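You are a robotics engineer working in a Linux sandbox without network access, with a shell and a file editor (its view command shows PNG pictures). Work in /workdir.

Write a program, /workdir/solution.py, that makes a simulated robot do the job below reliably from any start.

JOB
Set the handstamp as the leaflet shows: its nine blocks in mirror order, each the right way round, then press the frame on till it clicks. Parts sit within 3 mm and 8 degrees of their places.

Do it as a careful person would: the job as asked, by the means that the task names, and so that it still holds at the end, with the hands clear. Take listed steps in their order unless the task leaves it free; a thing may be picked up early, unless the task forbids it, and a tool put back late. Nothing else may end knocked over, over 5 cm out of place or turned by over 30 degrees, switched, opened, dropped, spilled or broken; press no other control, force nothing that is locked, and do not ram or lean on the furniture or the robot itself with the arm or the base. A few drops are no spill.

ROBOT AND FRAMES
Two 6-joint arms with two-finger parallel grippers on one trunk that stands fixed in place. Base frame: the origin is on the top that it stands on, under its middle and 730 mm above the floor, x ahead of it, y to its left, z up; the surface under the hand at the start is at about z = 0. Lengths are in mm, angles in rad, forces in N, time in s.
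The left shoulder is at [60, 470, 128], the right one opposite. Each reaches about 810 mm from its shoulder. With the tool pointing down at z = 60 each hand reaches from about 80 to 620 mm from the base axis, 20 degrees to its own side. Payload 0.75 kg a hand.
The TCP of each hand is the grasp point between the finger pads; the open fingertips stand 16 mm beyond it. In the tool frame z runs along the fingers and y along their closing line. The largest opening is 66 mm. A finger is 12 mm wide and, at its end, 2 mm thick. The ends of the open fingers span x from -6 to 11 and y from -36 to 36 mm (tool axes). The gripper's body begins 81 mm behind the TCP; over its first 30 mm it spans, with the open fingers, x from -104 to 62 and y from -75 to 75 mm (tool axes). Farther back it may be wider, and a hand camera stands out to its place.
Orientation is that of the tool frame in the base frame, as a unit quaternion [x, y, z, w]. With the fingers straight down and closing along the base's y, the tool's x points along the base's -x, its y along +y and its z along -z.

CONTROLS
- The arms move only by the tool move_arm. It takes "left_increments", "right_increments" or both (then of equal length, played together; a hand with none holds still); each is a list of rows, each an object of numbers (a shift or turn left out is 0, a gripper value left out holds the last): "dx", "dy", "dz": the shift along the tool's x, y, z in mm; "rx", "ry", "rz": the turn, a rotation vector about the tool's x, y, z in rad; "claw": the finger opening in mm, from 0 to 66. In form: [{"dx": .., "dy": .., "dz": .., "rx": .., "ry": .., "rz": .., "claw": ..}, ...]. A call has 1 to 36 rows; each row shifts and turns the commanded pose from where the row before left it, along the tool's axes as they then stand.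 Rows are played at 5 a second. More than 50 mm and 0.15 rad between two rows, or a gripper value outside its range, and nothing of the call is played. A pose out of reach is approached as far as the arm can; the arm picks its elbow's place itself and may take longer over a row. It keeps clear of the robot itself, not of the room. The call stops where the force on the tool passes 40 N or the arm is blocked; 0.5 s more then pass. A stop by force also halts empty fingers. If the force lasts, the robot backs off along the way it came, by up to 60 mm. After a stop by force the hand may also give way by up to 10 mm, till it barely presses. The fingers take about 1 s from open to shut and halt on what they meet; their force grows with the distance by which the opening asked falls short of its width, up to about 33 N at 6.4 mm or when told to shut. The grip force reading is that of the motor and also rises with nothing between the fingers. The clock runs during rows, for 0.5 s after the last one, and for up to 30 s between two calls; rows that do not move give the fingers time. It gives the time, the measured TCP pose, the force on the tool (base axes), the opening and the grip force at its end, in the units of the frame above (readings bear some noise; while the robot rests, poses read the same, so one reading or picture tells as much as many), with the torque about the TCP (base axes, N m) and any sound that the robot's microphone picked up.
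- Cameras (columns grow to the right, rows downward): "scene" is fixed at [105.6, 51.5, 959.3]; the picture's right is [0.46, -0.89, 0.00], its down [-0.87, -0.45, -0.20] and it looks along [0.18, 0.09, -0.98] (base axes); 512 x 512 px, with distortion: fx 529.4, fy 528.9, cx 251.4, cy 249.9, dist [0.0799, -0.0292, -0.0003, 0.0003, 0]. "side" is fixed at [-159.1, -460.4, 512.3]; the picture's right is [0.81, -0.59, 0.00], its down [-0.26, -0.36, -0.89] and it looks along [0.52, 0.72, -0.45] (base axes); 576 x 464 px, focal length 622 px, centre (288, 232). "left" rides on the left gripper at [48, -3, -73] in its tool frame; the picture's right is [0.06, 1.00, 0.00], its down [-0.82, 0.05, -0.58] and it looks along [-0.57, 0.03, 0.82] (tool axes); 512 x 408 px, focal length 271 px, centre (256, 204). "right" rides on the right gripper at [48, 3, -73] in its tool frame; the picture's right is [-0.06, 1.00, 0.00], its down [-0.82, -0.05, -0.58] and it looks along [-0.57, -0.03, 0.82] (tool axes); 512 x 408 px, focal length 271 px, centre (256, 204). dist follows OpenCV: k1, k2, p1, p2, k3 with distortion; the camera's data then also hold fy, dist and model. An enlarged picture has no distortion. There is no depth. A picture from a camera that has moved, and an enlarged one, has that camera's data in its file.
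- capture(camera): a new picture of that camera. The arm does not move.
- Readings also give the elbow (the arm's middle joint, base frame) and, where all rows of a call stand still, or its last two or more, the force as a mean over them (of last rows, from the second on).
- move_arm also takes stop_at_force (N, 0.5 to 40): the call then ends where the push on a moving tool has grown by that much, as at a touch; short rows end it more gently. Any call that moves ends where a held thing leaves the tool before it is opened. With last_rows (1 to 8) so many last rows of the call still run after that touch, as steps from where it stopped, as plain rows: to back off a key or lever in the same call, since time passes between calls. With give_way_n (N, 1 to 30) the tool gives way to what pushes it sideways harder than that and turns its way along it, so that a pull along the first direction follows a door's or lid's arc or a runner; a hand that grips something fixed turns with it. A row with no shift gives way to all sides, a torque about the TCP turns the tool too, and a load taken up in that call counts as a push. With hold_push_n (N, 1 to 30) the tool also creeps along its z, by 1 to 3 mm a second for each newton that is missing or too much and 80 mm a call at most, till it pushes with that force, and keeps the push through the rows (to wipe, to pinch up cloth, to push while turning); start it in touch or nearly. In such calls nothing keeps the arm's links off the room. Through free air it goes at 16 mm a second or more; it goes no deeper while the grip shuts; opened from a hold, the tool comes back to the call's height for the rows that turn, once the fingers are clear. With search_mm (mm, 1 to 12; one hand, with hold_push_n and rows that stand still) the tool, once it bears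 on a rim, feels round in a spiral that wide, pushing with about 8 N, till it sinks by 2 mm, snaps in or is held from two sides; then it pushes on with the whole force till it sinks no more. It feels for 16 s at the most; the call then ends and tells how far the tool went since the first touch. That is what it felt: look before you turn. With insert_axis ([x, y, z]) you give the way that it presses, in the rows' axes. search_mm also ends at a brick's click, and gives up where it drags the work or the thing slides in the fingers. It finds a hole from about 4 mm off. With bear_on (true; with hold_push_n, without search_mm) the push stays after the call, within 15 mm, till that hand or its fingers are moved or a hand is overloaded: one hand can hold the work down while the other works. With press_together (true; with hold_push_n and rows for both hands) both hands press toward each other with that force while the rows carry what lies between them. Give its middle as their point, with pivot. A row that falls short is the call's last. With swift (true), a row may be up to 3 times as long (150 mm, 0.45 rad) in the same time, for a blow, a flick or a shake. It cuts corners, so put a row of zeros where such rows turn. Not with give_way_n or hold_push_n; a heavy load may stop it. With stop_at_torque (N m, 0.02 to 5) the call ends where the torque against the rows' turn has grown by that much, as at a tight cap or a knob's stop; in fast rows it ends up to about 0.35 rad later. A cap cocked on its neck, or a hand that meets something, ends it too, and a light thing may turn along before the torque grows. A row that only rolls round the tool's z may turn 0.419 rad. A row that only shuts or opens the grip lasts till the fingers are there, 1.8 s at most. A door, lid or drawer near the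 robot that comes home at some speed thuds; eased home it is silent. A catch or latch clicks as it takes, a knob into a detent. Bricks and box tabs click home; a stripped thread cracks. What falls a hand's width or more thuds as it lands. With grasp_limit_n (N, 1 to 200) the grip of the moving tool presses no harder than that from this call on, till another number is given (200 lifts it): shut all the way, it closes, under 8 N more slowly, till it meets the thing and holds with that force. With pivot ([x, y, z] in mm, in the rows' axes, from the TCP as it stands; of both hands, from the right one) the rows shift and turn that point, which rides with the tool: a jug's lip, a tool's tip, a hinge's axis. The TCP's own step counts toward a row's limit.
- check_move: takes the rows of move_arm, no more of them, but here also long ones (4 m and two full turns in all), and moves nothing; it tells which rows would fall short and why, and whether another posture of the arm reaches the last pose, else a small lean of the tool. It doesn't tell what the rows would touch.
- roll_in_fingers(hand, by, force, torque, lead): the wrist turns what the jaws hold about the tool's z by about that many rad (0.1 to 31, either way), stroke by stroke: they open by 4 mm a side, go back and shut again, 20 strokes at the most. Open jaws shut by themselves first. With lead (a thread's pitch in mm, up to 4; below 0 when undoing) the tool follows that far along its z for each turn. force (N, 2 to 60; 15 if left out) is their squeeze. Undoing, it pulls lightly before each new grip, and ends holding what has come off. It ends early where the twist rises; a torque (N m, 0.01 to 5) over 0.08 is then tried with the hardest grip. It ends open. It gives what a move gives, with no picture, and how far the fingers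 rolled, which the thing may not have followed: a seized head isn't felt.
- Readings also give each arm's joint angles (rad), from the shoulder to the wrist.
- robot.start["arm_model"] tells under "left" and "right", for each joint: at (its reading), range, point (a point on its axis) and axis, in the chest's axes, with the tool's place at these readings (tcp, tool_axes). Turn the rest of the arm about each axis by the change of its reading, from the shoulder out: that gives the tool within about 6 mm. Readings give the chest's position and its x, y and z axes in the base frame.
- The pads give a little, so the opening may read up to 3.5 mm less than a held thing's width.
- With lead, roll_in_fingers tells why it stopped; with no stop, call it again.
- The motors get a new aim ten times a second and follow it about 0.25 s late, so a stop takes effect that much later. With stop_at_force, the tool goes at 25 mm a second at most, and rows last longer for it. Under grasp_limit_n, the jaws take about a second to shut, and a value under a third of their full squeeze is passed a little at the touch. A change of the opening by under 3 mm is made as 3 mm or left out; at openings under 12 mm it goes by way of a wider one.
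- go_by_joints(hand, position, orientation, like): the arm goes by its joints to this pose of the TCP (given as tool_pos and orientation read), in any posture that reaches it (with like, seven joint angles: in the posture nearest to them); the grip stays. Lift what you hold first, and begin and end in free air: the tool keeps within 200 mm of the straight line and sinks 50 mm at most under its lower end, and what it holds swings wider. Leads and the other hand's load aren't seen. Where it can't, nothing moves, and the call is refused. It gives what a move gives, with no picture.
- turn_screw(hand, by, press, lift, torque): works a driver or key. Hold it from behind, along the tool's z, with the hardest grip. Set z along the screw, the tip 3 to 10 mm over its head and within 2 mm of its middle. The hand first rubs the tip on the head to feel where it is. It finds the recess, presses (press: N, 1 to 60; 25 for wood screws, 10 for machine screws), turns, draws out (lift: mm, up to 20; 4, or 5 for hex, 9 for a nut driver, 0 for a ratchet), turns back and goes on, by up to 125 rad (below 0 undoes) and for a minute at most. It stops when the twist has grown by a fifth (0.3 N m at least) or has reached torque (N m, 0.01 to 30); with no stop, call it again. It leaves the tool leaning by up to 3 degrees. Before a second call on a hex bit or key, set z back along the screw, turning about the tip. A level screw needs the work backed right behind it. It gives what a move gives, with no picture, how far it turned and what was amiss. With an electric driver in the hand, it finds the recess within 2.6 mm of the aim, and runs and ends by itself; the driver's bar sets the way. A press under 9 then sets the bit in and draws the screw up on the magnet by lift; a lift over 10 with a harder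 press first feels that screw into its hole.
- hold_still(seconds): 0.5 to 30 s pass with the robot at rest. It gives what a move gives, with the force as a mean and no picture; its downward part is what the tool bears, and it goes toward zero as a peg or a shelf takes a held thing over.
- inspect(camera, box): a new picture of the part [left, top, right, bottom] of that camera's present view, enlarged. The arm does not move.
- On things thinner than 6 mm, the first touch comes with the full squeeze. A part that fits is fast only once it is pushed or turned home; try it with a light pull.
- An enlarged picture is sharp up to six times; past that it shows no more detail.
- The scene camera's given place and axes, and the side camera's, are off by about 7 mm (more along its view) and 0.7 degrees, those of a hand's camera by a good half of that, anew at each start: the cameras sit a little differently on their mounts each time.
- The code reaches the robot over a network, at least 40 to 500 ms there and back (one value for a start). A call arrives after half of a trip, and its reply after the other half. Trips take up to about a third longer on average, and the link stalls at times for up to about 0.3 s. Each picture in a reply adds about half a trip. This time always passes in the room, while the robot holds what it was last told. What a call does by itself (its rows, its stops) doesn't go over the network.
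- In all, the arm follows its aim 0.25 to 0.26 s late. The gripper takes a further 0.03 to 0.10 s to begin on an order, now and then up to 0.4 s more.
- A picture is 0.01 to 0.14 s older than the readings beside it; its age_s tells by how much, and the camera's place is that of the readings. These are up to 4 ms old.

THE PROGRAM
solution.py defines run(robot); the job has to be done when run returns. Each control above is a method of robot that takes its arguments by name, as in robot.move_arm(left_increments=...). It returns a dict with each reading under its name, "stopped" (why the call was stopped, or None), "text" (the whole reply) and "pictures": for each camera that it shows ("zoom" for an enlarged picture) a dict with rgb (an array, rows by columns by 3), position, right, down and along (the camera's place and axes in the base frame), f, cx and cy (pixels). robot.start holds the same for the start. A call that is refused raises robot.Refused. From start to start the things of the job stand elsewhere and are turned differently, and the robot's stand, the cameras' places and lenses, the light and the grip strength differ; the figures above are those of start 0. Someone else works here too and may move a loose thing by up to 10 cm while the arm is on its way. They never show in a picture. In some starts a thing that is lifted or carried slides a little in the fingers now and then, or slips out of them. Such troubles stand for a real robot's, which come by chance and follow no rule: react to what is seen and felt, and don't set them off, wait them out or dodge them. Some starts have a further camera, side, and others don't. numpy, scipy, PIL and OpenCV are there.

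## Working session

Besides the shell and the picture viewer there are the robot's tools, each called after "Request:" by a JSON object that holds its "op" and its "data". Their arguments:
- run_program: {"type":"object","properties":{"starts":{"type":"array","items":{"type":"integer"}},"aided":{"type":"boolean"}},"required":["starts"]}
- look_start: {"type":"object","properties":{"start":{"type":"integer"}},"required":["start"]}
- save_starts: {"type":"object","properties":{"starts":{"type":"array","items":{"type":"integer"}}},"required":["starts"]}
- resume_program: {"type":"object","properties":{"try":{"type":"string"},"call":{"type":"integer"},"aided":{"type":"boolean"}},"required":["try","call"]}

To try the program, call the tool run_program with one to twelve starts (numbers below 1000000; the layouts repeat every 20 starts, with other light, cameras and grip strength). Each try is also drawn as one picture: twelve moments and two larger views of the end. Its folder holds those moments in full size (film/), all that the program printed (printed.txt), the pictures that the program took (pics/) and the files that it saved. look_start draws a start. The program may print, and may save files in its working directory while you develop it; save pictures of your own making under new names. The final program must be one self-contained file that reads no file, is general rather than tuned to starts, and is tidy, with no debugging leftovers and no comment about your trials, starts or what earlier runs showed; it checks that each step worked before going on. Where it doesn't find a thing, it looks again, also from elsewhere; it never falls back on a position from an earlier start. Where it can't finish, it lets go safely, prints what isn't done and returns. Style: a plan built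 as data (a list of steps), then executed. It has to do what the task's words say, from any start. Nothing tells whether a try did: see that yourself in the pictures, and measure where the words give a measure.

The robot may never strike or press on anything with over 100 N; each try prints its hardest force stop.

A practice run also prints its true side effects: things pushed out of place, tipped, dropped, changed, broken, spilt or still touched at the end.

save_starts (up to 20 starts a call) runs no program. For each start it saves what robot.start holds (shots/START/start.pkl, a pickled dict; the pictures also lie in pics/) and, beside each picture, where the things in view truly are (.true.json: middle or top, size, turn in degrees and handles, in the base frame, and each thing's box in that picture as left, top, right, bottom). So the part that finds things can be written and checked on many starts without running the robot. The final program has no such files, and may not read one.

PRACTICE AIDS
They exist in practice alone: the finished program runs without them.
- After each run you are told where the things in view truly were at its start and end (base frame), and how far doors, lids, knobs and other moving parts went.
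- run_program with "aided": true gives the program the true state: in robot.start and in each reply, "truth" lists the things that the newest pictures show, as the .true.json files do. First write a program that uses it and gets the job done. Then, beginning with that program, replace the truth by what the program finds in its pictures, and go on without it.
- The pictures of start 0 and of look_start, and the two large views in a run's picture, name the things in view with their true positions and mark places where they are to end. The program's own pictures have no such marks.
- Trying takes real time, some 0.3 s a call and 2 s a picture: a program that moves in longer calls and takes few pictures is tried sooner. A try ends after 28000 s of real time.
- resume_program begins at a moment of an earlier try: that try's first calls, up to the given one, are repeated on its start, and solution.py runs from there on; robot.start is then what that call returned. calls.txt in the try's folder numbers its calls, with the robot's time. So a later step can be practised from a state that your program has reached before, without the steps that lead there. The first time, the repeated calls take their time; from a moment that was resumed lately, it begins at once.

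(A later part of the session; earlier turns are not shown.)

```bash
cd /workdir && cat src/e_find.py src/g_plan.py
```

```text
# ---------------------------------------------------------------- finding the parts


def turned(xy, yaw):
    return xy @ rot((0, 0, yaw))[:2, :2]


def inside(xy, half):
    return (abs(xy[..., 0]) < half[0]) & (abs(xy[..., 1]) < half[1])


def likeliest(shot, image, plane, halves, marked, unmarked, count):
    """The level poses at which the image is highest on a marked shape, compared to an unmarked one."""
    step = 2.0
    xs, ys = span(halves[0], step), span(halves[1], step)
    flat, seen = shot.flatten(plane, xs, ys, image)
    flat[~seen] = np.median(flat)
    xy, yaws = grid(span(110, step), span(110, step)).reshape(111, 111, 2), np.arange(60) * np.pi / 60
    best, best_yaw = np.full(flat.shape, -np.inf), np.zeros(flat.shape)
    for yaw in yaws:
        def mean(shape):
            mask = shape(turned(xy, yaw)).astype(np.float32)
            return cv2.filter2D(flat, -1, mask / mask.sum(), borderType=cv2.BORDER_REPLICATE)

        score = mean(marked) - np.max([mean(shape) for shape in unmarked], 0)
        best_yaw[score > best] = yaw
        best = np.maximum(best, score)
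    poses = []
    for _ in range(count):
        i, j = np.unravel_index(best.argmax(), best.shape)
        poses.append(plane @ shift(xs[i], ys[j]) @ spin(best_yaw[i, j]))
        best[max(i - 15, 0):i + 16, max(j - 15, 0):j + 16] = -np.inf
    return poses


def beside(half, near, far):
    """The two strips along the long sides of a bar, and the two patches beyond its ends."""
    middle, width = (near + far) / 2, (far - near) / 2
    strips = [lambda p, s=s: inside(p - (0, s * (half[1] + middle)), (half[0], width)) for s in (1, -1)]
    return strips, lambda p: inside(abs(p) - (half[0] + middle, 0), (width, half[1]))


def holder_candidates(shot):
    grey = np.log(shot.image[..., 2] + 12) - np.log(shot.image[..., 0] + 12) + 0.5 * np.log(shot.image[..., 2] + 12)
    strips, ends = beside(HOLDER, 3, 12)
    return likeliest(shot, grey, shift(280, 0, HOLDER_Z), (260, 360), lambda p: inside(p, HOLDER),
                     [lambda p: strips[0](p) | ends(p), lambda p: strips[1](p) | ends(p)], 4)


def frame_candidates(shot, plane, halves):
    dark = -np.log(shot.image[..., 0].clip(max=np.percentile(shot.image[..., 0], 45)) + 12)
    strips, ends = beside(FRAME, 2, 9)
    return likeliest(shot, dark, plane, halves, lambda p: inside(p, FRAME) & ~inside(p, WINDOW),
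                     [lambda p, s=s: s(p) | ends(p) | inside(p, np.subtract(WINDOW, 3)) for s in strips], 4)


def standardised(rows):
    return unit(rows - rows.mean(-1, keepdims=True)).astype(np.float32)


class GlyphReader:
    """Finds upright blocks in a picture by the red glyphs on their pale tops."""

    STEP = 0.5

    def __init__(self):
        self.patch = grid(span(9, self.STEP), span(9, self.STEP))
        self.patch = self.patch[np.linalg.norm(self.patch, axis=1) < 9]
        self.kinds = [(glyph, yaw) for glyph in GLYPHS for yaw in np.arange(72) * np.pi / 36]
        self.templates = standardised(np.array([
            (0.5 + (STROKE - stroke_distance(glyph, turned(self.patch, yaw))) / 0.8).clip(0, 1)
            for glyph, yaw in self.kinds]))

    def read(self, shot, plane, halves):
        """Each glyph's best (score, block pose) within so many mm of a pose at the height of the soles."""
        plane = plane @ shift(z=GLYPH_TOP - 0.4)
        xs, ys = span(halves[0], self.STEP), span(halves[1], self.STEP)
        log = np.log(shot.image + 12)
        red = np.minimum(redness(shot.image), 2 * (log[..., 0] - log[..., 1])).clip(0)
        flat, seen = shot.flatten(plane, xs, ys, red)
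        blobs = cv2.GaussianBlur((flat - np.median(flat[seen]) - 0.2).clip(0) * seen, (0, 0), 4 / self.STEP)
        peaks = np.argwhere((blobs == cv2.dilate(blobs, np.ones((25, 25)))) & (blobs > 0.012))
        shifts, found = grid(span(3.5, 0.5), span(3.5, 0.5)), {}
        for i, j in peaks[np.argsort(-blobs[tuple(peaks.T)])[:30]]:
            places = (xs[i], ys[j]) + shifts
            pixels = shot.pixel(apply(plane, np.pad(places[:, None] + self.patch, ((0, 0), (0, 0), (0, 1)))))
            if not shot.shows(pixels[len(shifts) // 2]).all():
                continue
            scores = standardised(shot.read(pixels, red)) @ self.templates.T
            place, kind = np.unravel_index(scores.argmax(), scores.shape)
            glyph, yaw = self.kinds[kind]
            if scores.max() > found.get(glyph, (0.6,))[0]:
                found[glyph] = (scores.max(), plane @ shift(*places[place], 0.4 - GLYPH_TOP) @ spin(yaw))
        return found


class Bench:
    """Where the parts lie, as the scene camera shows them."""

    def __init__(self, robot, reader):
        self.camera, self.reader = Camera(robot, "scene"), reader
        self.holder, self.frame, self.blocks, self.seated = None, None, {}, set()

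    @property
    def board(self):
        return self.holder @ BOARD_ON_HOLDER

    def obstacles(self, apart_from):
        """The solids that a hand has to keep clear of, with the space behind the board where the leaflet leans."""
        solids = placed(self.holder, HOLDER_SOLIDS + [slab((PIN_X + PIN_RADIUS, STEM[1]), 0, ROW_TOP)])
        solids += placed(self.board, [np.array([[0, -0.9, 0.43, -0.9 * (BOARD[1] + 25)]])])
        for glyph, T in self.blocks.items():
            solids += placed(T, BLOCK_SOLIDS) * (glyph != apart_from)
        if self.frame is not None and apart_from != "frame":
            solids += placed(self.frame, FRAME_SOLIDS)
        return solids

    def survey(self):
        self.holder = self.find_holder()
        self.blocks = self.find_blocks()
        self.read_row()
        self.frame = self.find_frame()

    def find_holder(self):
        """The holder, where it was if it still shows there."""
        model = holder_model(self.seated)
        if self.holder is not None and self.seated:
            return self.holder
        for guess in holder_candidates(self.camera.take()):
            shot, fits = self.camera.take(around(guess, (105, 35))), []
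            for way in (guess, guess @ spin(np.pi)):
                rough = sweep(shot, model, way, grid(span(8, 1), span(5, 1), (-20, 0, 20)), span(0.04, 0.02))
                fits.append(fit([shot], model, rough, (4, 4, 15, 0.01, 0.01, 0.04), (2, 1.2, 0.8)))
            best = max(fits, key=lambda f: f.found + 0.01 * f.pose[0, 1])
            if best.found > 0.4:
                return at_height(levelled(best.pose), HOLDER_Z)
        raise Setback("the holder is not found")

    def find_blocks(self):
        found = {}
        for x, y in grid(span(296, 148), (-65, 65)):
            tile = self.board @ shift(x, y)
            shot = self.camera.take(around(tile, (84, 76), 0, GLYPH_TOP))
            for glyph, (score, T) in self.reader.read(shot, tile, (84, 76)).items():
                over = shot.on_plane(shot.pixel(apply(T, (0, 0, GLYPH_TOP))), self.holder @ shift(z=ROW_TOP))
                if score > found.get(glyph, (0,))[0] and not inside(over, HOLDER):
                    found[glyph] = (score, T)
        return {glyph: T for glyph, (_, T) in found.items()}

    def read_row(self):
        """Tells the blocks that stand rightly in their pockets from others on the holder."""
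        soles = self.holder @ shift(z=-POCKET[2])
        found = self.reader.read(self.camera.take(around(soles, (95, 25), 0, GLYPH_TOP)), soles, HOLDER)
        self.seated = set()
        for glyph, (_, T) in found.items():
            off = inv(soles @ shift(POCKET_X.get(glyph, 1000))) @ T
            if norm(off[:3, 3]) < 4 and (abs(off[0, 0]) if glyph in SAME_BOTH_WAYS else off[0, 0]) > 0.96:
                self.seated.add(glyph)
                self.blocks.pop(glyph, None)
            else:
                self.blocks.setdefault(glyph, T)

    def find_frame(self):
        model = frame_model()
        for guess in frame_candidates(self.camera.take(), self.board @ shift(z=FRAME[2]), np.subtract(BOARD, 10)):
            guess = at_height(guess, BOARD_Z)
            shot = self.camera.take(around(guess, (105, 35)))
            rough = sweep(shot, model, guess, grid(span(12, 1), span(6, 1), [0]), span(0.06, 0.02))
            seen = fit([shot], model, rough, (4, 4, 3, 0.005, 0.005, 0.04), (2, 1.2, 0.8))
            if seen.found > 0.55 and not inside(apply(inv(self.holder), seen.pose[:3, 3]), CRADLE):
                return at_height(levelled(seen.pose), BOARD_Z)
        return None
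# ---------------------------------------------------------------- the plan

PLAN = [
    ("get the hands ready", Job.prepare),
    ("find the holder and the parts", Job.survey),
    ("find the holder with each hand", Job.true_arms),
    *((f"set block {glyph}", Job.set_block, glyph) for glyph in TEXT),
    ("check the row", Job.check_row),
    ("lay the frame on", Job.lay_frame),
    ("press the frame till it clicks", Job.press_frame),
    ("check the stamp with the hands clear", Job.check_row),
]
TRIES = 5


def run(robot):
    """Goes through the plan; after a setback it looks again and takes up what is still to do."""
    job, setbacks = Job(robot), collections.Counter()
    while True:
        try:
            for title, step, *arguments in PLAN:
                step(job, *arguments)
            print("The stamp is set and its frame has clicked on.")
            return
        except (Setback, robot.Refused) as trouble:
            print(f"{title}: {trouble}")
            setbacks[title] += 1
        try:
            job.let_go()
        except (Setback, robot.Refused) as trouble:
            print(f"letting go: {trouble}")
        if setbacks[title] >= TRIES:
            titles = [step[0] for step in PLAN]
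            print("Not done: " + "; ".join(titles[titles.index(title):]))
            return
```

```bash
cd /workdir && sed -n 1,330p src/f_job.py
```

```text
# ---------------------------------------------------------------- the job

TRAVEL_Z = 135.0
PAD_X = 3.0
FINGERTIPS = np.array([PAD_X, 0, TIP_Z])
TURNS = (0.0, np.pi, np.pi / 2, -np.pi / 2)
PITCHES = (0.0, 0.2, -0.13, -0.26, 0.4)


def pinch(x, height, yaw=0.0, pitch=0.0):
    """The tool's pose on a part, with the fingertips at this place of it; pitch leans it to its camera's side."""
    height += 4 * abs(pitch)
    return shift(x, 0, height) @ spin(yaw) @ DOWNWARD @ pose(turn=rot((0, -pitch, 0))) @ pose(-FINGERTIPS)


def pitch_cost(pitch):
    """Leaning away from the camera is the worse, as it hides a block's side."""
    return 300 * pitch if pitch > 0 else -500 * pitch


def width_in(grip):
    """The width of a block's stem between the fingers."""
    return 2 * STEM[int(abs(grip[1, 1]) > 0.5)]


def aim(arm, part, relative, pivot=FINGERTIPS):
    """The reading at which the tool will stand so on a level part that it sees from its present pose.

    The tool truly leans against its reading, so the part seems to lean; the way to it is turned back by that.
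    """
    here, wanted = arm.tool[:3, 3], part @ relative
    lean = rot(np.cross(part[:3, 2], UP))
    return arm.chain.eased(pose(here + lean @ (wanted[:3, 3] - here), wanted[:3, :3]), pivot)


def offset(T):
    return np.r_[T[:3, 3], rotvec(T)]


def strain(arm, tool):
    """What it costs the arm to come down to this pose: nothing while its swing has room, inf out of reach."""
    low, high = (arm.chain.posture(T) for T in (tool, at_height(tool, TRAVEL_Z)))
    if low is None or high is None or low[0] > Chain.SWING + 0.025:
        return np.inf
    return 8000 * max(low[0] + 0.012 - Chain.SWING, 0)


def reaches(arm, tool):
    return strain(arm, tool) < np.inf


def cheapest(options, otherwise):
    """Of options that begin with their cost, the rest of the best one."""
    best = min(options, key=lambda option: option[0], default=[np.inf])
    if best[0] == np.inf:
        raise Setback(otherwise)
    return best[1:]


class Slid(Setback):
    """The part has moved in the fingers."""


class Job:
    def __init__(self, robot):
        self.link, self.reader = Link(robot), GlyphReader()
        self.arms = [Arm(self.link, side) for side in ("left", "right")]
        self.bench = Bench(robot, self.reader)
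        self.holder_for = {}    # the holder's pose as each arm sees it
        self.working = None     # the arm that is out over the board
        self.load = None        # what that arm holds: a glyph or "frame"
        self.held = None        # the pose of that part in the tool's axes
        self.prepared = self.laid = self.clicked = False

    # ------------------------------------------------------------ getting about

    def home(self, arm):
        return pose(arm.chain.shoulder + (240, 0, 110)) @ DOWNWARD

    def take_turn(self, arm):
        """Parks the arm that worked last, unless it is this one."""
        if self.working not in (None, arm):
            self.lift(self.working)
            self.working.move(self.home(self.working))
        self.working = arm

    def lift(self, arm):
        if arm.tool[2, 3] < TRAVEL_Z - 10:
            arm.move(at_height(arm.tool, TRAVEL_Z), pace=15)

    def travel(self, arm, goal, claw=None):
        """Goes to the place above the goal, over the top of everything."""
        self.take_turn(arm)
        self.lift(arm)
        arm.move(at_height(goal, TRAVEL_Z), claw)

    def for_arm(self, arm, T):
        """Where this arm finds a pose that the scene camera gave."""
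        return shift(*(self.holder_for[arm] - self.bench.holder)[:2, 3]) @ T

    def clearance(self, part, tool, opening):
        return room_at(apply(tool, hand_points(opening)), self.bench.obstacles(part)).min()

    # ------------------------------------------------------------ looking with the hand's camera

    def sight_holder(self, arm):
        """Corrects the arm's kinematics by the holder, seen from across it, where both ends show, and along it."""
        model, outline, holder = holder_model(self.bench.seated), Model(holder_outline(GREY)), self.bench.holder
        spots = sorted(grid(span(135, 15), (0, 15, 30)), key=lambda spot: abs(spot[0]) + 3 * spot[1])
        for yaw, reach, lean in ((np.pi / 2, 40, 0.07), (0, 6, 0.02)):
            places = (at_height(holder @ shift(*spot) @ pinch(0, 0, yaw), TRAVEL_Z) for spot in spots)
            place = next((T for T in places if strain(arm, T) == 0), None)
            if place is None:
                raise Setback(f"the holder is out of the {arm.side} arm's reach")
            self.travel(arm, place, claw=66)
            shot, slack = arm.look(), (6, 6, 10, lean, lean, 0.06)
            rough = sweep(shot, outline, holder, grid(span(reach, 2), span(reach, 2), span(reach / 4, reach / 4)),
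                          span(reach / 160, 0.04), arm.fingers, blur=1.5, most=160)
            rough = fit([shot], outline, rough, (6, 6, 10, 0.002, lean, 0.06), (8, 6, 4, 2, 1), arm.fingers).pose
            shots = self.look_along(arm, rough, -10, 0)
            rough = fit(shots, outline, rough, slack, (4, 3, 2, 1), arm.fingers).pose
            seen = fit(shots, model, rough, slack, (2, 1.2, 0.7, 0.5), arm.fingers)
            if seen.found < 0.3:
                raise Setback(f"the {arm.side} camera does not find the holder")
            holder = arm.true_up(seen.pose, self.bench.holder)
        self.holder_for[arm] = holder

    def sight_block(self, arm, glyph, guess, reach):
        """The pose of this block, if it shows within reach of the guess."""
        shot = arm.look(around(guess, (reach + 12,) * 2, 0, GLYPH_TOP))
        found = self.reader.read(shot, guess, (reach + 5,) * 2)
        if glyph not in found:
            raise Setback(f"block {glyph} is not where it was")
        rough = found[glyph][1]
        if glyph in SAME_BOTH_WAYS and rough[:3, 0] @ guess[:3, 0] < 0:
            rough = rough @ spin(np.pi)
        seen = fit([shot], block_model(glyph, PALE), rough, (5, 5, 10, 0.04, 0.04, 0.1), (2, 1.4, 0.9, 0.5),
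                   arm.fingers + placed(self.holder_for[arm], HOLDER_SOLIDS))
        if seen.red < 0.6:
            raise Setback(f"block {glyph} is not seen clearly")
        return seen.pose

    def sight_frame(self, arm, guess, reach):
        """The pose of the frame, if it shows within reach of the guess."""
        model, shot = frame_model(), arm.look(around(guess, np.add(FRAME, reach)))
        rough = sweep(shot, model, guess, grid(span(reach, reach / 15), span(reach, reach / 15), (-4, 0, 4)),
                      span(reach / 100, reach / 600), arm.fingers, blur=max(0.6, reach / 25), most=160)
        seen = fit([shot], model, rough, (6, 6, 6, 0.02, 0.04, 0.05), (4, 3, 2, 1, 0.6), arm.fingers)
        if seen.found < 0.55:
            raise Setback("the frame is not where it was")
        return seen.pose

    def look_along(self, arm, part, low, high):
        """Enlarged pictures of a long part, piece by piece."""
        tool, cuts = inv(part) @ arm.tool, np.linspace(-92, 92, 4)
        if tool[0, 0] < -0.5:
            near = max(tool[0, 3] - 50, -85)
            cuts = near + (92 - near) * np.array([0, 0.25, 0.55, 1])
        return [arm.look(apply(part, grid((a, b), (-22, 22), (low, high)))) for a, b in zip(cuts, cuts[1:])]

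    def gauge(self, arm, wide=False):
        """Measures how the part sits in the fingers; a wide search finds it after it has slid."""
        guess, frame = arm.tool @ self.held, self.load == "frame"
        if arm.opening < (28 if frame else 8):
            raise Setback("the part has slipped out of the fingers")
        model, closing = frame_model() if frame else block_model(self.load, PALE), inv(self.held)[:3, 1]
        model.middle = apply(inv(self.held), FINGERTIPS - 3 * UP)
        rough = guess
        if wide:
            shifts = grid(span(9, 0.6), [0], span(9, 0.6)) @ inv(self.held)[:3, :3].T
            shot = arm.look(None if frame else around(guess, (22, 22), -10, GLYPH_TOP + 8))
            rough = sweep(shot, model, guess, shifts, span(0.5, 0.025 if frame else 0.05), arm.fingers, axis=closing)
        shots = self.look_along(arm, rough, -5, 15) if frame else [arm.look(around(rough, (16, 16), -4, GLYPH_TOP + 4))]
        slack = np.r_[2 - abs(closing), 0.015 + 0.07 * abs(closing)]
        seen = fit(shots, model, rough, slack, (3, 2, 1, 0.6, 0.4), arm.fingers)
        if seen.found > 0.8:
            self.held = inv(arm.tool) @ seen.pose
        elif not wide:
            self.gauge(arm, True)
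        else:
            raise Setback("the part is not held as it should be")

    def sight_pocket(self, arm, search=0.0):
        """The held block's shift and turn from the mouth of its pocket."""
        holder, model, x = self.holder_for[arm], holder_model(self.bench.seated), POCKET_X[self.load]
        block = arm.tool @ self.held
        shot = arm.look(np.vstack([around(holder @ shift(x - 14), (24, 21)), around(block, (8, 10), 0, GLYPH_TOP)]))
        seen = fit([shot], glyph_model(self.load), block, (3, 3, 0.01, 0.001, 0.001, 0.001), (3, 1.5, 0.8, 0.5),
                   arm.fingers)
        if seen.red < 0.6 or norm((seen.pose - block)[:3, 3]) > 0.45:
            raise Slid(f"block {self.load} has moved in the fingers")
        screens, rough = arm.fingers + placed(block, BLOCK_SOLIDS, 0.7), holder
        if search:
            rough = sweep(shot, model, holder, grid(span(search, 0.7), span(search, 0.7), span(4, 2)), screens=screens)
        seen = fit([shot], model, holder, (4, 4, 4, 0.02, 0.01, 0.03), (2, 1.2, 0.7, 0.5), screens, rough, (x, 0, 0))
        if seen.found < 0.5:
            raise Setback(f"the {arm.side} camera does not find the pocket")
        self.holder_for[arm] = seen.pose
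        return offset(inv(seen.pose @ shift(x)) @ block)

    def sight_row(self, arm, shots, screens, search=0.0):
        holder, model = self.holder_for[arm], row_model()
        rough = holder
        if search:
            rough = sweep(shots[1], model, holder, grid(span(search, 0.7), span(search, 0.7), span(4, 2)),
                          span(0.02, 0.02), screens)
        seen = fit(shots, model, holder, (4, 4, 3, 0.005, 0.01, 0.03), (2, 1.2, 0.7, 0.5), screens, rough)
        if seen.red < 0.5:
            raise Setback(f"the {arm.side} camera does not find the row of blocks")
        self.holder_for[arm] = seen.pose

    def sight_window(self, arm, way, search=0.0):
        """The held frame's shift and turn from the top of the holder."""
        frame = arm.tool @ self.held
        shots = self.look_along(arm, self.holder_for[arm] @ way, 5, 30 + 5 * search)
        seen = fit(shots, frame_model(), frame, (1, 1, 1, 0.003, 0.03, 0.02), (1.2, 0.7, 0.5),
                   arm.fingers + placed(self.holder_for[arm], ROW_SOLIDS, 0.7))
        if seen.found < 0.75:
            raise Slid("the frame has moved in the fingers")
        self.held = inv(arm.tool) @ seen.pose
        self.sight_row(arm, shots, arm.fingers + placed(seen.pose, FRAME_SOLIDS, 0.3), search)
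        return offset(inv(self.holder_for[arm] @ way) @ seen.pose)

    # ------------------------------------------------------------ choosing arms, grips and places

    def setting_costs(self, arm, glyph):
        """The pitches with which this arm can bring a block to its pocket, and what each costs."""
        pocket = self.holder_for[arm] @ shift(POCKET_X[glyph])
        costs = {pitch: strain(arm, pocket @ pinch(0, 12, 0, pitch)) for pitch in PITCHES}
        return {pitch: cost + pitch_cost(pitch) for pitch, cost in costs.items() if cost < np.inf}

    def plan_block(self, glyph):
        """The arm and the grip for a block, and whether they take it straight to its pocket."""
        block, options = self.bench.blocks[glyph], []
        for arm in self.arms:
            setting = self.setting_costs(arm, glyph)
            for yaw, pitch in itertools.product(TURNS, PITCHES):
                direct = yaw in TURNS[:1 + (glyph in SAME_BOTH_WAYS)] and pitch in setting
                cost = setting[pitch] if direct else 450 + 200 * (yaw in TURNS[2:]) + pitch_cost(pitch)
                cost += strain(arm, self.for_arm(arm, block) @ pinch(0, 12, yaw, pitch))
                cost += 0.3 * norm(block[:3, 3] - arm.chain.shoulder)
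                for height in (12, 17) if cost < np.inf else ():
                    grip = pinch(0, height, yaw, pitch)
                    tight = max(3 - self.clearance(glyph, block @ grip, width_in(grip) + 8), 0)
                    options.append((cost + 400 * tight + 25 * height, arm, grip, direct))
        return cheapest(options, f"block {glyph} is out of reach")

    def free_spot(self, arm, glyph, grip):
        """Where to stand a block so that it can be taken straight to its pocket."""
        spots = apply(self.bench.board, grid(span(300, 10), np.arange(-100, 71, 10), [0]))
        room = room_at(spots + 5 * UP, self.bench.obstacles(glyph))
        setter, pitch = cheapest([(cost, other, pitch) for other in self.arms
                                  for pitch, cost in self.setting_costs(other, glyph).items()] + [(1e6, arm, 0)], "")
        takers = ((arm, grip), (setter, pinch(0, 12, 0, pitch)))
        far = np.max([np.linalg.norm(spots - other.chain.shoulder, axis=1) for other, _ in takers], 0)
        for spot in spots[np.argsort(0.05 * abs(far - 400) + (far - 540).clip(0) - room.clip(max=45))[:80]]:
            for yaw in TURNS:
                T = pose(spot) @ spin(yaw_of(self.bench.holder) + yaw)
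                if all(self.clearance(glyph, T @ hold, 26) > 8 and strain(other, self.for_arm(other, T) @ hold) == 0
                       for other, hold in takers):
                    return T
        raise Setback(f"there is no room to put block {glyph} down")

    def ways_on(self, xs, height):
        """The cost, arm, grip and way round of the ways to bring a hand onto the frame on the holder."""
        for arm, x, yaw, pitch in itertools.product(self.arms, xs, TURNS[:2], (0.0, 0.2, 0.4)):
            grip = pinch(x, height, 0, pitch)
            cost = strain(arm, self.holder_for[arm] @ spin(yaw) @ grip) + pitch_cost(pitch) + 5 * abs(x)
            if cost < np.inf:
                yield cost, arm, grip, spin(yaw)

    def plan_frame(self):
        """The arm, the grip, the frame's pose for that grip, and its way round on the holder."""
        options = []
        for (cost, arm, grip, way), yaw in itertools.product(self.ways_on((0, -15, -30, -45, 25), 2), TURNS[:2]):
            frame, holder = self.bench.frame @ spin(yaw), self.bench.holder @ way
            cost += strain(arm, self.for_arm(arm, frame) @ grip) + 150 * abs(yaw_of(inv(holder) @ frame))
            cost += max(norm((T @ grip)[:3, 3] - arm.chain.shoulder) for T in (frame, holder))
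            tight = max(4 - self.clearance("frame", frame @ grip, 48), 0)
            options.append((cost + 100 * tight, arm, grip, frame, way))
        return cheapest(options, "the frame is out of reach")

    # ------------------------------------------------------------ picking up and putting down

    def pick(self, arm, name, guess, grip, opening, force, sight):
        """Brings the open fingers down to their grip on a part, looking where it is on the way, and lifts it."""
        guess = self.for_arm(arm, guess)
        self.travel(arm, guess @ grip, claw=opening)
        part = sight(guess, 25)
        if norm((part - guess)[:2, 3]) > 20 or abs(yaw_of(inv(guess) @ part)) > 0.3:
            raise Setback("the part has been moved")
        arm.move(aim(arm, part, shift(z=30) @ grip), pace=15)
        part = sight(part, 8)
        for _ in range(6):
            arm.approach(aim(arm, part, shift(z=18) @ grip))
            part = sight(part, 8)
            off = (inv(part) @ arm.tool @ inv(grip))[:3, 3]
            if norm(off[:2]) < 1.3:
                break
        if norm(off[:2]) > 2.5:
            raise Setback("the fingers do not get over the part")
        level = arm.tool[2, 3] - off[2]
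        arm.sink(arm.chain.forward(arm.aimed)[0][2, 3] - level)
        for _ in range(2):
            if arm.tool[2, 3] > level + 1.5 and arm.push < 8:
                arm.sink(0.8 * (arm.tool[2, 3] - level))
        if arm.tool[2, 3] > level + 4:
            raise Setback("the fingers do not get down beside the part")
        arm.grip(0, force)
        self.load, self.held = name, inv(grip)
        if not opening - 16 < arm.opening < opening - 5:
            self.release(arm)
            raise Setback("the fingers missed the part")
        arm.rise(25, learn=False)
        self.gauge(arm)

    def release(self, arm):
        arm.grip(min(max(arm.opening, 14) + 9, 66))
        self.load = None
        arm.rise(25, learn=False)

    def put_down(self, arm, spot):
        """Lowers the held part onto the board till it bears there, and lets go."""
        spot = self.for_arm(arm, spot)
        self.travel(arm, spot @ inv(self.held))
        try:
            self.gauge(arm)
        finally:
            goal = spot @ shift(z=12) @ inv(self.held)
            arm.move(shift(z=10) @ goal, pace=15)
```

```bash
cd /workdir && sed -n 331,800p src/f_job.py
```

```text
            arm.approach(goal)
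            for _ in range(8):
                height, push = arm.tool[2, 3], arm.push
                arm.sink(3)
                if height - arm.tool[2, 3] < 1.2 and arm.push > max(push + 1.5, 5):
                    break
            self.release(arm)

    def fit_in(self, arm, place, sight, top, margins, levels):
        """Lines the held part up just above the top of what takes it, and lowers it through the levels.

        place gives the pose that the part's heights count from, sight its shift and turn from there;
        margins tells from that how much of the play it uses up.
        """
        def hover(height, descent, bias):
            goal = aim(arm, place(), shift(*bias, top + height) @ inv(self.held), self.held[:3, 3])
            arm.approach(goal, descent, -place()[:3, 0])

        sight(6)
        hover(20, 20, (0, 0))
        sight(3)
        bias = np.zeros(2)
        for attempt in range(20):
            hover(3.3, 10, bias)
            off = start = sight(0)
            if margins(off - np.r_[bias, 0, 0, 0, 0]) > 0.5 + 0.03 * attempt:
                continue
            for level in levels:
                arm.sink(off[2] - level)
                off = sight(0)
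                if off[2] > level + 2.5 and arm.push < 6:
                    arm.sink(off[2] - level)
                    off = sight(0)
                if off[2] > level + 2.5:
                    break
            else:
                return off[2]
            bias = ((start - off)[:2] * 0.6 + np.roll((0.4, 0), attempt) * (-1) ** (attempt // 2)).clip(-0.8, 0.8)
            arm.rise(top + 8 - off[2], learn=False)
        raise Setback("the part does not go into its place")

    def bring(self, arm, place, *fitting):
        """Carries the held part to its place and fits it in, measuring it anew where it slides on the way."""
        for _ in range(5):
            self.travel(arm, place() @ inv(self.held))
            try:
                return self.fit_in(arm, place, *fitting)
            except Slid:
                self.lift(arm)
                asides = [shift(*self.bench.holder[:2, 1] * y) @ arm.tool for y in (45, -45, 0)]
                arm.move(next((T for T in asides if reaches(arm, T)), arm.tool))
                self.gauge(arm, True)
                self.check_hold()
        raise Setback("the part keeps sliding in the fingers")

    def check_hold(self):
        tips, pitch = apply(inv(self.held), FINGERTIPS), np.arctan2(-self.held[0, 2], -self.held[2, 2])
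        low, high = (0.5, 6) if self.load == "frame" else (9.5, 20)
        if not -0.33 < pitch < 0.55 or not low < tips[2] < high:
            raise Setback("the part sits badly in the fingers")

    def let_go(self):
        """Puts down what a hand still holds, and draws the hands back."""
        arm = self.working
        if self.load and arm.opening < 8:
            self.load = None
        if self.load == "frame":
            self.put_down(arm, max((self.bench.frame @ spin(yaw) for yaw in TURNS[:2]),
                                   key=lambda T: T[:3, 0] @ (arm.tool @ self.held)[:3, 0]))
        elif self.load:
            self.put_down(arm, self.free_spot(arm, self.load, inv(self.held)))
        self.take_turn(None)

    # ------------------------------------------------------------ the steps

    def prepare(self):
        """Parks both arms and has each camera find its own fingers."""
        for arm in self.arms * (not self.prepared):
            arm.anchor()
            arm.move(self.home(arm), claw=36)
            for nudge in ((0, 0, -40), (-50, 0, -40), (0, 60, -60), (40, -40, -60), (0, 0, 0)):
                if arm.find_fingers():
                    break
                arm.move(shift(*nudge) @ self.home(arm))
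            else:
                raise Setback(f"the {arm.side} camera does not show its fingers clearly")
        self.prepared = True

    def survey(self):
        self.take_turn(None)
        self.bench.survey()

    def true_arms(self):
        for arm in self.arms[::-1]:
            if arm not in self.holder_for:
                self.sight_holder(arm)

    def set_block(self, glyph):
        for _ in range(4):
            if glyph in self.bench.seated:
                return
            if glyph not in self.bench.blocks:
                raise Setback(f"block {glyph} is not found")
            arm, grip, direct = self.plan_block(glyph)
            spot = None if direct else self.free_spot(arm, glyph, grip)
            self.pick(arm, glyph, self.bench.blocks[glyph], grip, width_in(grip) + 8, 20,
                      lambda guess, reach: self.sight_block(arm, glyph, guess, reach))
            if direct:
                return self.seat_block(arm, glyph)
            self.put_down(arm, spot)
            self.bench.blocks[glyph] = spot
        raise Setback(f"block {glyph} cannot be brought to its pocket")

    def seat_block(self, arm, glyph):
        def pocket():
            return self.holder_for[arm] @ shift(POCKET_X[glyph])

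        if self.held[0, 0] > 0:
            self.held = self.held @ spin(np.pi)
        self.check_hold()
        height = self.bring(arm, pocket, lambda search: self.sight_pocket(arm, search), 0.0,
                            lambda off: max(abs(off[:2]) + abs(off[5]) * np.array(FOOT[1::-1])), (-4.5,))
        arm.sink(height + POCKET[2] + 0.3)
        self.release(arm)
        soles = pocket() @ shift(z=-POCKET[2])
        off = offset(inv(soles) @ self.sight_block(arm, glyph, soles, 8))
        if norm(off[:2]) > 5 or abs(off[2]) > 5 or abs(off[5]) > 0.14:
            raise Setback(f"block {glyph} does not stand in its pocket")
        self.bench.seated.add(glyph)
        del self.bench.blocks[glyph]

    def check_row(self):
        self.survey()
        if self.bench.seated != set(TEXT):
            raise Setback("the row does not read as it should")

    def lay_frame(self):
        if self.laid:
            return
        if self.bench.frame is None:
            raise Setback("the frame is not found")
        arm, grip, frame, way = self.plan_frame()
        self.travel(arm, self.holder_for[arm] @ way @ grip, claw=48)
        self.sight_row(arm, self.look_along(arm, self.holder_for[arm] @ way, 0, 20), arm.fingers, 7)
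        self.pick(arm, "frame", frame, grip, 48, 200, lambda guess, reach: self.sight_frame(arm, guess, reach))
        self.check_hold()
        self.bring(arm, lambda: self.holder_for[arm] @ way, lambda search: self.sight_window(arm, way, search), ROW_TOP,
                   lambda off: max(0.6 * abs(off[0]), abs(off[1]) + 64 * abs(off[5])), (ROW_TOP - 6.5, FRAME_REST))
        self.release(arm)
        self.laid, self.bench.frame = True, None

    def press_frame(self):
        """Presses with a fingertip on each of the frame's rails."""
        for x in (0, -40, 40):
            options = [(cost + 100 * norm(gap(arm.tool, self.bench.holder @ way @ press)[3:])
                        + 100 * (arm is not self.working), arm, press, way)
                       for cost, arm, press, way in self.ways_on([x], FRAME_REST + FRAME[2])]
            if self.clicked or not options:
                continue
            arm, press, way = cheapest(options, "the frame is out of reach")
            self.travel(arm, self.holder_for[arm] @ way @ press, claw=24)
            self.sight_row(arm, self.look_along(arm, self.holder_for[arm] @ way, 0, 20), arm.fingers, 6)
            for height in (20, 5):
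                arm.approach(aim(arm, self.holder_for[arm] @ way, shift(z=height) @ press))
                self.sight_row(arm, self.look_along(arm, self.holder_for[arm] @ way, 0, 20), arm.fingers, 3)
            for _ in range(24):
                free = arm.sink(2.5)
                self.clicked = any(sound in self.link.sounds[-1] for sound in ("snap", "click"))
                if self.clicked or not free or arm.push > 38:
                    break
            arm.rise(30, learn=False)
        if not self.clicked:
            raise Setback("the frame does not click")
```

```bash
cd /workdir && cat t_hold.py; echo ------; cat dev.py; echo ------; cat debug.py; echo ------; cat hooks.py; echo ------; cat build.py; echo ------; cat cal.py; echo -----; cat st.py; ls runs; ls runs/020*
```

```text
from dev import *
import time
def groups(run):
    rp=Replay(run,None);sts=sorted(int(f[-8:-4]) for f in glob.glob(rp.dir+'/state*.pkl'))
    index,st,arms,readings=pickle.load(open(rp.dir+'/state%04d.pkl'%sts[2],'rb'))
    for a,d in zip(rp.job.arms,arms): a.mount=d['mount']
    H=st['bench']['holder'];idx=[i for i,(n,kw,r) in enumerate(rp.R) if n=='inspect' and i>sts[2]]
    tr=[t for t in rp.R[0][2]['truth'] if t['name']=='type holder'][0]['centre']
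    for k in range(0,len(idx),4):
        S=[rp.shot(i) for i in idx[k:k+4]];yield S[0][1],[s for s,_ in S],H,shift(tr[0],tr[1],60)@spin(-np.pi/2)
m=holder_model();o=Model(holder_outline(GREY))
for run in sys.argv[1:]:
  for arm,S,H,true in groups('020_start'+run):
    across=abs((inv(H)@arm.tool)[0,0])<.5
    if across:
        r=sweep(S[0],o,H,grid(span(40,2),span(40,2),(-10,0,10)),span(.24,.04),arm.fingers,blur=1.5,most=160)
    else:
        r=sweep(S[0],o,last,grid(span(8,2),span(8,2),(-3,0,3)),span(.04,.04),arm.fingers,blur=1.5,most=160)
    t0=time.time()
    r=fit(S[:1],o,r,(6,6,10,.002,.07 if across else .005,.06),(8,6,4,2,1),arm.fingers).pose
    Fs=[]
    for roll in span(.1,.05):
        g=r@about((0,0,0),(roll,0,0))
        g=fit(S[1:],o,g,(6,6,10,.002,.05 if across else .005,.06),(4,2,1),arm.fingers).pose
        Fs.append(fit(S[1:],m,g,(6,6,10,.03,.03,.06),(2,1.2,.7,.5),arm.fingers))
    F=max(Fs,key=lambda F:F.found)
    print(run,arm.side[0],'X' if across else '-',p6(inv(true)@F.pose).round(1),' '.join('%.2f(%.1f)'%(F.found,p6(inv(true)@F.pose)[3]) for F in Fs),'t%.1f'%(time.time()-t0),flush=True)
    last=F.pose@about((0,0,0),(-rotvec(inv(H)@F.pose)[0],0,0))
------
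import glob,pickle,json,sys,os
for f in sorted(glob.glob('/workdir/src/*.py')): exec(compile(open(f).read(),f,'exec'))
from mont import mont
np.set_printoptions(precision=2,suppress=True,linewidth=200)
def draw(shot,model,T,screens=(),im=None,col=(0,255,0),gain=1.0):
    im=np.clip(shot.image*gain,0,255).astype(np.uint8)[...,::-1].copy() if im is None else im
    for u in edges_in_view(shot,model,T,screens)[1]: cv2.circle(im,tuple(int(v) for v in (u-.5)*16),12,col,-1,cv2.LINE_AA,4)
    return im
def label(im,t,y=20): cv2.putText(im,t,(4,y),0,0.55,(0,255,255),1,cv2.LINE_AA); return im
def tool_of(r,side): return pose(r[side+'_tool_pos'],Rotation.from_quat(r[side+'_orientation']).as_matrix())
NAMES={'letter m block':'M','letter i block':'I','letter n block':'N','letter t block':'T','figure four block':'4','figure seven block':'7','figure two block':'2','figure three block':'3','figure eight block':'8','letter k block':'K','letter a block':'A','figure six block':'6'}
def replies(run):
    f=open(glob.glob(f'/workdir/runs/{run}*')[0]+'/replies.pkl','rb');out=[]
    try:
        while 1: out.append(pickle.load(f))
    except EOFError: return out
class Fake:
    def __init__(s,start): s.start=start
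def joint_log(run,side,a,b):
    R=replies(run);L=Link(Fake(R[0][2]));arm=Arm(L,side);cmd=None
    for i,(n,kw,r) in enumerate(R[1:],1):
        if 'clock' in r: L.readings=r
        if n=='go_by_joints' and kw['hand']==side: cmd=pose(kw['position'],Rotation.from_quat(kw['orientation']).as_matrix())
        if n=='move_arm' and side+'_increments' in kw:
            for w in kw[side+'_increments']: cmd=cmd@pose([w.get(k,0) for k in('dx','dy','dz')],rot([w.get(k,0) for k in('rx','ry','rz')]))
            if a<=i<=b:
                q=arm.joints;c=arm.given.inverse(cmd,q);print(i,r['clock'],len(kw[side+'_increments']),'q',(q*1000).round(1),'c-q',((c-q)*1000).round(1),np.array(r[side+'_tool_pos']))
class Replay:
    def __init__(s,run,state=None):
        s.dir=glob.glob(f'/workdir/runs/{run}*')[0];s.R=replies(run)
        calls=sorted(int(f[-8:-4]) for f in glob.glob(s.dir+'/state*.pkl'));s.first=calls[0]
        s.job=Job(Fake(s.R[0][2]));s.by={a.side[0]:a for a in s.job.arms}
        if state is not None: s.load(state)
    def load(s,call):
        index,state,arms,readings=pickle.load(open(s.dir+'/state%04d.pkl'%call,'rb'))
        state['holder_for']={s.by[k[0]]:T for k,T in state['holder_for'].items()};state['working']=None
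        vars(s.job.bench).update(state.pop('bench'));vars(s.job).update(state)
        for a,d in zip(s.job.arms,arms): a.chain.zero=d.pop('zero');vars(a).update(d)
    def shot(s,call):
        i=call-s.first;n,kw,r=s.R[i]
        s.job.link.readings=next(x[2] for x in s.R[i::-1] if 'clock' in x[2])
        sh=Shot(r['pictures']['zoom']);arm=s.by.get(kw['camera'][0]) if kw['camera'] in('left','right') else None
        if arm: sh.pose=arm.tool@arm.mount
        return sh,arm
def p6(T): return np.r_[T[:3,3],np.degrees(rotvec(T))]
------

# ================================================================ DEBUG LAYER
import sys, pickle, traceback, time
np.set_printoptions(precision=2, suppress=True, linewidth=200)
LOG = open("log.txt", "w")
STATE = {"clock": 0, "call": 0, "truth": {}, "n": 0, "fits": []}
def log(*a):
    print("%6.1f c%d" % (STATE["clock"], STATE["call"]), *a, file=LOG, flush=True)
def p6(T):
    return np.r_[T[:3, 3], np.degrees(rotvec(T))]
NAMES={'retaining frame':'frame','letter m block':'M','letter i block':'I','letter n block':'N','letter t block':'T','figure four block':'4','figure seven block':'7','figure two block':'2','figure three block':'3','figure eight block':'8','letter k block':'K','letter a block':'A','figure six block':'6'}
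KNOWN = ("stopped", "clock", "text", "pictures", "truth")
class Spy:
    def __init__(s, robot):
        s.r = robot; s.start = robot.start; s.Refused = robot.Refused
        s.rec = open("replies.pkl", "wb")
    def __getattr__(s, name):
        def f(**kw):
            r = getattr(s.r, name)(**kw); STATE["call"] += 1
            STATE["clock"] = r.get("clock", STATE["clock"])
            for t in r.get("truth") or ():
                now = np.r_[t["centre"], t.get("yaw", 0), t.get("tilt", 0)]; old = STATE["truth"].get(t["name"])
                if old is not None and abs(now - old).max() > 1.5: log("TRUTH" if NAMES.get(t["name"], t["name"]) != getattr(getattr(PLAN, "job", None), "load", None) else "truth", NAMES.get(t["name"], t["name"]), now)
                if old is None or abs(now - old).max() > 1.5: STATE["truth"][t["name"]] = now
            if r.get("stopped"): log("STOPPED", name, r["stopped"])
            for k in r:
                if name != "inspect" and k not in KNOWN and not k.startswith(("left_", "right_", "chest", "stop", "left joints", "right joints")): log("KEY", k, str(r[k])[:200])
            pickle.dump((name, kw, r), s.rec); s.rec.flush()
            return r
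        return f
_fit = fit
def fit(shots, model, guess, slack, reaches, screens=(), start=None, middle=None):
    F = _fit(shots, model, guess, slack, reaches, screens, start, middle)
    for k, s in enumerate(shots):
        if not hasattr(s, "im"):
            s.im = s.image.astype(np.uint8)[..., ::-1].copy(); s.name = "f%04d.jpg" % (STATE["call"] - len(shots) + 1 + k); s.n = 0
        for u in edges_in_view(s, model, F.pose, screens)[1]:
            cv2.circle(s.im, tuple(int(v) for v in (u - .5) * 16), 10, [(0, 255, 0), (255, 255, 0), (0, 255, 255)][s.n % 3], -1, cv2.LINE_AA, 4)
        cv2.imwrite(s.name, s.im); s.n += 1
    STATE["fits"].append("%s:%.2f/%.2f/%d" % (sys._getframe(1).f_code.co_name[-8:], F.found, F.red, F.count))
    return F
def wrap_method(cls, name, after=None, before=None):
    inner = getattr(cls, name, None)
    if inner is None: return
    def f(self, *a, **k):
        short = [x.side[0] if isinstance(x, Arm) else round(float(x), 1) if isinstance(x, float) else x for x in a if isinstance(x, (Arm, str, int, float))]
        if before: log(">", name, *short)
        try:
            r = inner(self, *a, **k)
        except Setback as e:
            if not getattr(e, "told", 0): log("SETBACK", name, e, " ".join(STATE["fits"])); STATE["fits"] = []; e.told = 1
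            raise
        if after:
            log(" ", name, *short, after(self, r, *a), " ".join(STATE["fits"])); STATE["fits"] = []
        return r
    setattr(cls, name, f)
import base64, zlib
def snapshot(job, index):
    sides = {arm: arm.side for arm in job.arms}
    state = {k: v for k, v in vars(job).items() if k not in ("link", "arms", "bench", "reader")}
    state["bench"] = {k: v for k, v in vars(job.bench).items() if k not in ("camera", "reader")}
    state["holder_for"] = {sides[a]: T for a, T in job.holder_for.items()}; state["working"] = sides.get(job.working)
    arms = [{**{k: v for k, v in vars(a).items() if isinstance(v, (np.ndarray, float, int, type(None)))}, "zero": a.chain.zero} for a in job.arms]
    pickle.dump((index, state, arms, {k: v for k, v in job.link.readings.items() if k not in ("pictures", "arm_model")}), open("state%04d.pkl" % STATE["call"], "wb"))
RESUMED = pickle.loads(zlib.decompress(base64.b64decode(RESUME))) if RESUME else None
_init = Job.__init__
def init(job, robot):
    _init(job, robot)
    if RESUMED:
        index, state, arms, readings = RESUMED[1]
        by = {a.side: a for a in job.arms}
        state["holder_for"] = {by[k]: T for k, T in state["holder_for"].items()}; state["working"] = by.get(state["working"])
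        vars(job.bench).update(state.pop('bench')); vars(job).update(state); job.link.readings = readings
        for a, d in zip(job.arms, arms):
            a.chain.zero = d.pop("zero"); vars(a).update(d)
        PLAN.first = index
    PLAN.job = job
Job.__init__ = init
class Plan(list):
    first = 0
    def __iter__(s):
        first, s.first = s.first, 0
        for i in range(first, len(s)):
            snapshot(s.job, i); yield (s[i][0], getattr(Job, s[i][1].__name__), *s[i][2:])
exec(HOOKS)
PLAN = Plan(PLAN)
_run = run
def run(robot):
    t0 = time.time()
    try:
        spy = Spy(robot)
        if RESUMED:
            spy.start = RESUMED[0]; STATE["call"] = RESUMED[2]
        pickle.dump(("start", {}, spy.start), spy.rec)
        _run(spy)
    except Exception:
        log(traceback.format_exc()); print(traceback.format_exc()[-150:])
    log("END real %.0f" % (time.time() - t0))
------
for n in ("set_block", "pick", "put_down", "seat_block", "lay_frame", "press_frame", "let_go", "check_row", "prepare", "true_arms"): wrap_method(Job, n, before=True)
def o6(v): return v * np.repeat([1, 57.3], 3)
wrap_method(Arm, "find_fingers", lambda s, r: (bool(r), p6(s.mount)[:3]))
wrap_method(Job, "sight_holder", lambda s, r, arm: p6(spin(np.pi/2) @ s.holder_for[arm]))
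wrap_method(Bench, "survey", lambda s, r: "H %s seated %s | %s | F %s" % (p6(s.holder)[[0, 1, 5]], "".join(g for g in TEXT if g in s.seated), " ".join("%s%s" % (g, p6(T)[[0, 1, 5]].round().astype(int).tolist()) for g, T in s.blocks.items()), None if s.frame is None else p6(s.frame)[[0, 1, 5]]))
wrap_method(Job, "sight_block", lambda s, r, arm, g, guess, reach: "d %s tip %s" % (p6(inv(guess) @ r)[[0, 1, 2, 5]], p6(inv(r) @ arm.tool @ inv(pinch(0, 0)))))
wrap_method(Job, "sight_frame", lambda s, r, arm, guess, reach: "d %s tip %s" % (p6(inv(guess) @ r)[[0, 1, 2, 5]], p6(inv(r) @ arm.tool @ inv(pinch(0, 0)))))
wrap_method(Job, "gauge", lambda s, r, *a: "held %s" % p6(inv(s.held) @ inv(pinch(0, 0))))
wrap_method(Job, "sight_pocket", lambda s, r, arm, *a: "off %s H %s" % (o6(r), p6(spin(np.pi/2) @ s.holder_for[arm] @ shift(POCKET_X[s.load]))))
wrap_method(Job, "sight_row", lambda s, r, arm, *a: "H %s" % p6(spin(np.pi/2) @ s.holder_for[arm]))
wrap_method(Job, "sight_window", lambda s, r, arm, *a: "OFF %s held %s" % (o6(r), p6(inv(s.held) @ inv(pinch(0, 0)))))
wrap_method(Job, "plan_block", lambda s, r, g: "%s %s %s clear %.1f" % (r[0].side, p6(r[1] @ inv(pinch(0, 0)))[[2, 4, 5]], r[2], s.clearance(g, s.bench.blocks[g] @ r[1], width_in(r[1]) + 8)))
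wrap_method(Job, "plan_frame", lambda s, r: "%s %s %s %s" % (r[0].side, p6(r[1] @ inv(pinch(0, 0)))[[0, 4]], p6(r[2])[5], p6(r[3])[5]))
wrap_method(Job, "free_spot", lambda s, r, *a: p6(r)[[0, 1, 5]])
wrap_method(Arm, "grip", lambda s, r, *a: (s.opening, s.reading("finger_force")))
wrap_method(Arm, "approach", lambda s, r, goal, *a: "miss %s" % o6(gap(goal, s.tool)))
wrap_method(Arm, "sink", lambda s, r, *a: "%s F %s" % (s.tool[:3, 3], s.reading("ft_force")))
wrap_method(Arm, "true_up", lambda s, r, seen, known: "seen %s zero %s" % (p6(inv(known) @ seen), (1000 * (s.chain.zero - s.given.zero)).round()))
------
import glob,sys,pickle,zlib,base64,numpy as np
src="\n\n".join(open(f).read().strip("\n")+"\n" for f in sorted(glob.glob('/workdir/src/*.py')))
if 'final' not in sys.argv:
    hooks=open('/workdir/hooks.py').read()+"".join(open(f).read() for f in sys.argv[1:] if f.endswith('.py'))
    blob=''
    for a in sys.argv[1:]:
        if ':' in a:
            run,call=a.split(':');d=glob.glob(f'/workdir/runs/{run}*')[0]
            start=pickle.load(open(d+'/replies.pkl','rb'))[2]
            for p in start['pictures'].values(): p['rgb']=np.zeros_like(p['rgb'])
            blob=base64.b64encode(zlib.compress(pickle.dumps((start,pickle.load(open(d+'/state%04d.pkl'%int(call),'rb')),int(call))))).decode()
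    src+="\nHOOKS = %r\nRESUME = %r\n"%(hooks,blob)+open('/workdir/debug.py').read()
compile(src,'solution.py','exec')
open('/workdir/solution.py','w').write(src)
------
del PLAN[3:]
-----
import sys,re,glob
for d in sys.argv[1:]:
  for f in sorted(glob.glob(f'/workdir/runs/{d}*/log.txt')):
    L=[l for l in open(f)];print(f.split('/')[-2],L[-1].strip())
    cur=None;rows=[]
    for l in L:
        w=l.split()
        if len(w)<4: continue
        if w[2]=='>' and w[3] in('pick','lay_frame','press_frame'): cur={'n':' '.join(w[3:6]),'c':w[1],'app':0,'hov':0,'sink':0,'f':[],'ev':[],'g':[],'b':[]};rows.append(cur)
        if cur is None:
            if w[2] in('SETBACK','STOPPED','KEY'): print('  ',l.strip()[:130])
            continue
        if w[2]=='approach':
            if w[3]=='10': cur['hov']+=1
            elif w[3]=='miss': cur['app']+=1
        if w[2]=='sink': cur['sink']+=1
        if w[2]=='sight_pocket': cur['f'].append(float(w[-1].split(':')[1].split('/')[0]))
        if w[2] in('sight_block','sight_frame'): cur['b'].append(float(w[-1].split(':')[1].split('/')[0]))
        if w[2]=='gauge':
            v=re.search(r'held \[(.*?)\]',l).group(1).split();cur['g'].append('(%.1f %.1f p%.0f %s)'%(float(v[0]),float(v[2]),float(v[4]),w[-1].split(':')[-1][:4] if ':' in w[-1] else ''))
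        if w[2]=='put_down' or w[3]=='put_down': cur['ev'].append('relay')
        if w[2] in('SETBACK','STOPPED','KEY'): cur['ev'].append(w[1]+' '+' '.join(w[3:])[:70])
        if w[2]=='TRUTH' and w[3] not in cur['n'].split()[-1:]: cur['ev'].append(w[1]+' '+' '.join(w[3:]))
    for r in rows: print('  %-5s %-13s a%d h%d s%d'%(r['c'],r['n'],r['app'],r['hov'],r['sink']),'b%.2f'%min(r['b']) if r['b'] else '','p%.2f-%.2f'%(min(r['f']),max(r['f'])) if r['f'] else '',*r['g'],' | '.join(r['ev'])[:260])
002_start1
003_start1
004_start1
005_start9
006_start2
007_start3
008_start3
009_start3
010_start3
011_start3
012_start3
012_start9
013_start3
014_start3
015_start3
016_start3
017_start4
018_start4
019_start4
019_start6
020_start0
020_start13
020_start19
020_start25
020_start4
020_start6
runs/020_start0:
calls.txt
f0003.jpg
f0006.jpg
f0008.jpg
f0021.jpg
f0023.jpg
f0024.jpg
f0025.jpg
f0026.jpg
f0028.jpg
f0029.jpg
f0030.jpg
f0031.jpg
f0036.jpg
f0037.jpg
f0038.jpg
f0039.jpg
f0041.jpg
f0042.jpg
f0043.jpg
f0044.jpg
film
film.png
log.txt
pics
printed.txt
replies.pkl
solution.py
state0000.pkl
state0006.pkl
state0021.pkl

runs/020_start13:
calls.txt
f0003.jpg
f0006.jpg
f0008.jpg
f0021.jpg
f0022.jpg
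f0023.jpg
f0024.jpg
f0026.jpg
f0027.jpg
f0028.jpg
f0029.jpg
f0031.jpg
f0032.jpg
f0033.jpg
f0034.jpg
f0038.jpg
f0039.jpg
f0040.jpg
f0041.jpg
f0043.jpg
f0044.jpg
f0045.jpg
f0046.jpg
film
film.png
log.txt
pics
printed.txt
replies.pkl
solution.py
state0000.pkl
state0006.pkl
state0024.pkl

runs/020_start19:
calls.txt
f0003.jpg
f0006.jpg
f0008.jpg
f0021.jpg
f0023.jpg
f0024.jpg
f0025.jpg
f0026.jpg
f0028.jpg
f0029.jpg
f0030.jpg
f0031.jpg
f0035.jpg
f0036.jpg
f0037.jpg
f0038.jpg
f0040.jpg
f0041.jpg
f0042.jpg
f0043.jpg
film
film.png
log.txt
pics
printed.txt
replies.pkl
solution.py
state0000.pkl
state0006.pkl
state0021.pkl

runs/020_start25:
calls.txt
f0003.jpg
f0006.jpg
f0008.jpg
f0021.jpg
f0023.jpg
f0024.jpg
f0025.jpg
f0026.jpg
f0028.jpg
f0029.jpg
f0030.jpg
f0031.jpg
f0035.jpg
f0036.jpg
f0037.jpg
f0038.jpg
f0040.jpg
f0041.jpg
f0042.jpg
f0043.jpg
film
film.png
log.txt
pics
printed.txt
replies.pkl
solution.py
state0000.pkl
state0006.pkl
state0021.pkl

runs/020_start4:
calls.txt
f0003.jpg
f0006.jpg
f0008.jpg
f0021.jpg
f0023.jpg
f0024.jpg
f0025.jpg
f0026.jpg
f0028.jpg
f0029.jpg
f0030.jpg
f0031.jpg
f0035.jpg
f0036.jpg
f0037.jpg
f0038.jpg
f0040.jpg
f0041.jpg
f0042.jpg
f0043.jpg
film
film.png
log.txt
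pics
printed.txt
replies.pkl
solution.py
state0000.pkl
state0006.pkl
state0021.pkl

runs/020_start6:
calls.txt
f0003.jpg
f0006.jpg
f0008.jpg
f0021.jpg
f0023.jpg
f0024.jpg
f0025.jpg
f0026.jpg
f0028.jpg
f0029.jpg
f0030.jpg
f0031.jpg
f0035.jpg
f0036.jpg
f0037.jpg
f0038.jpg
f0040.jpg
f0041.jpg
f0042.jpg
f0043.jpg
film
film.png
log.txt
pics
printed.txt
replies.pkl
solution.py
state0000.pkl
state0006.pkl
state0021.pkl
```

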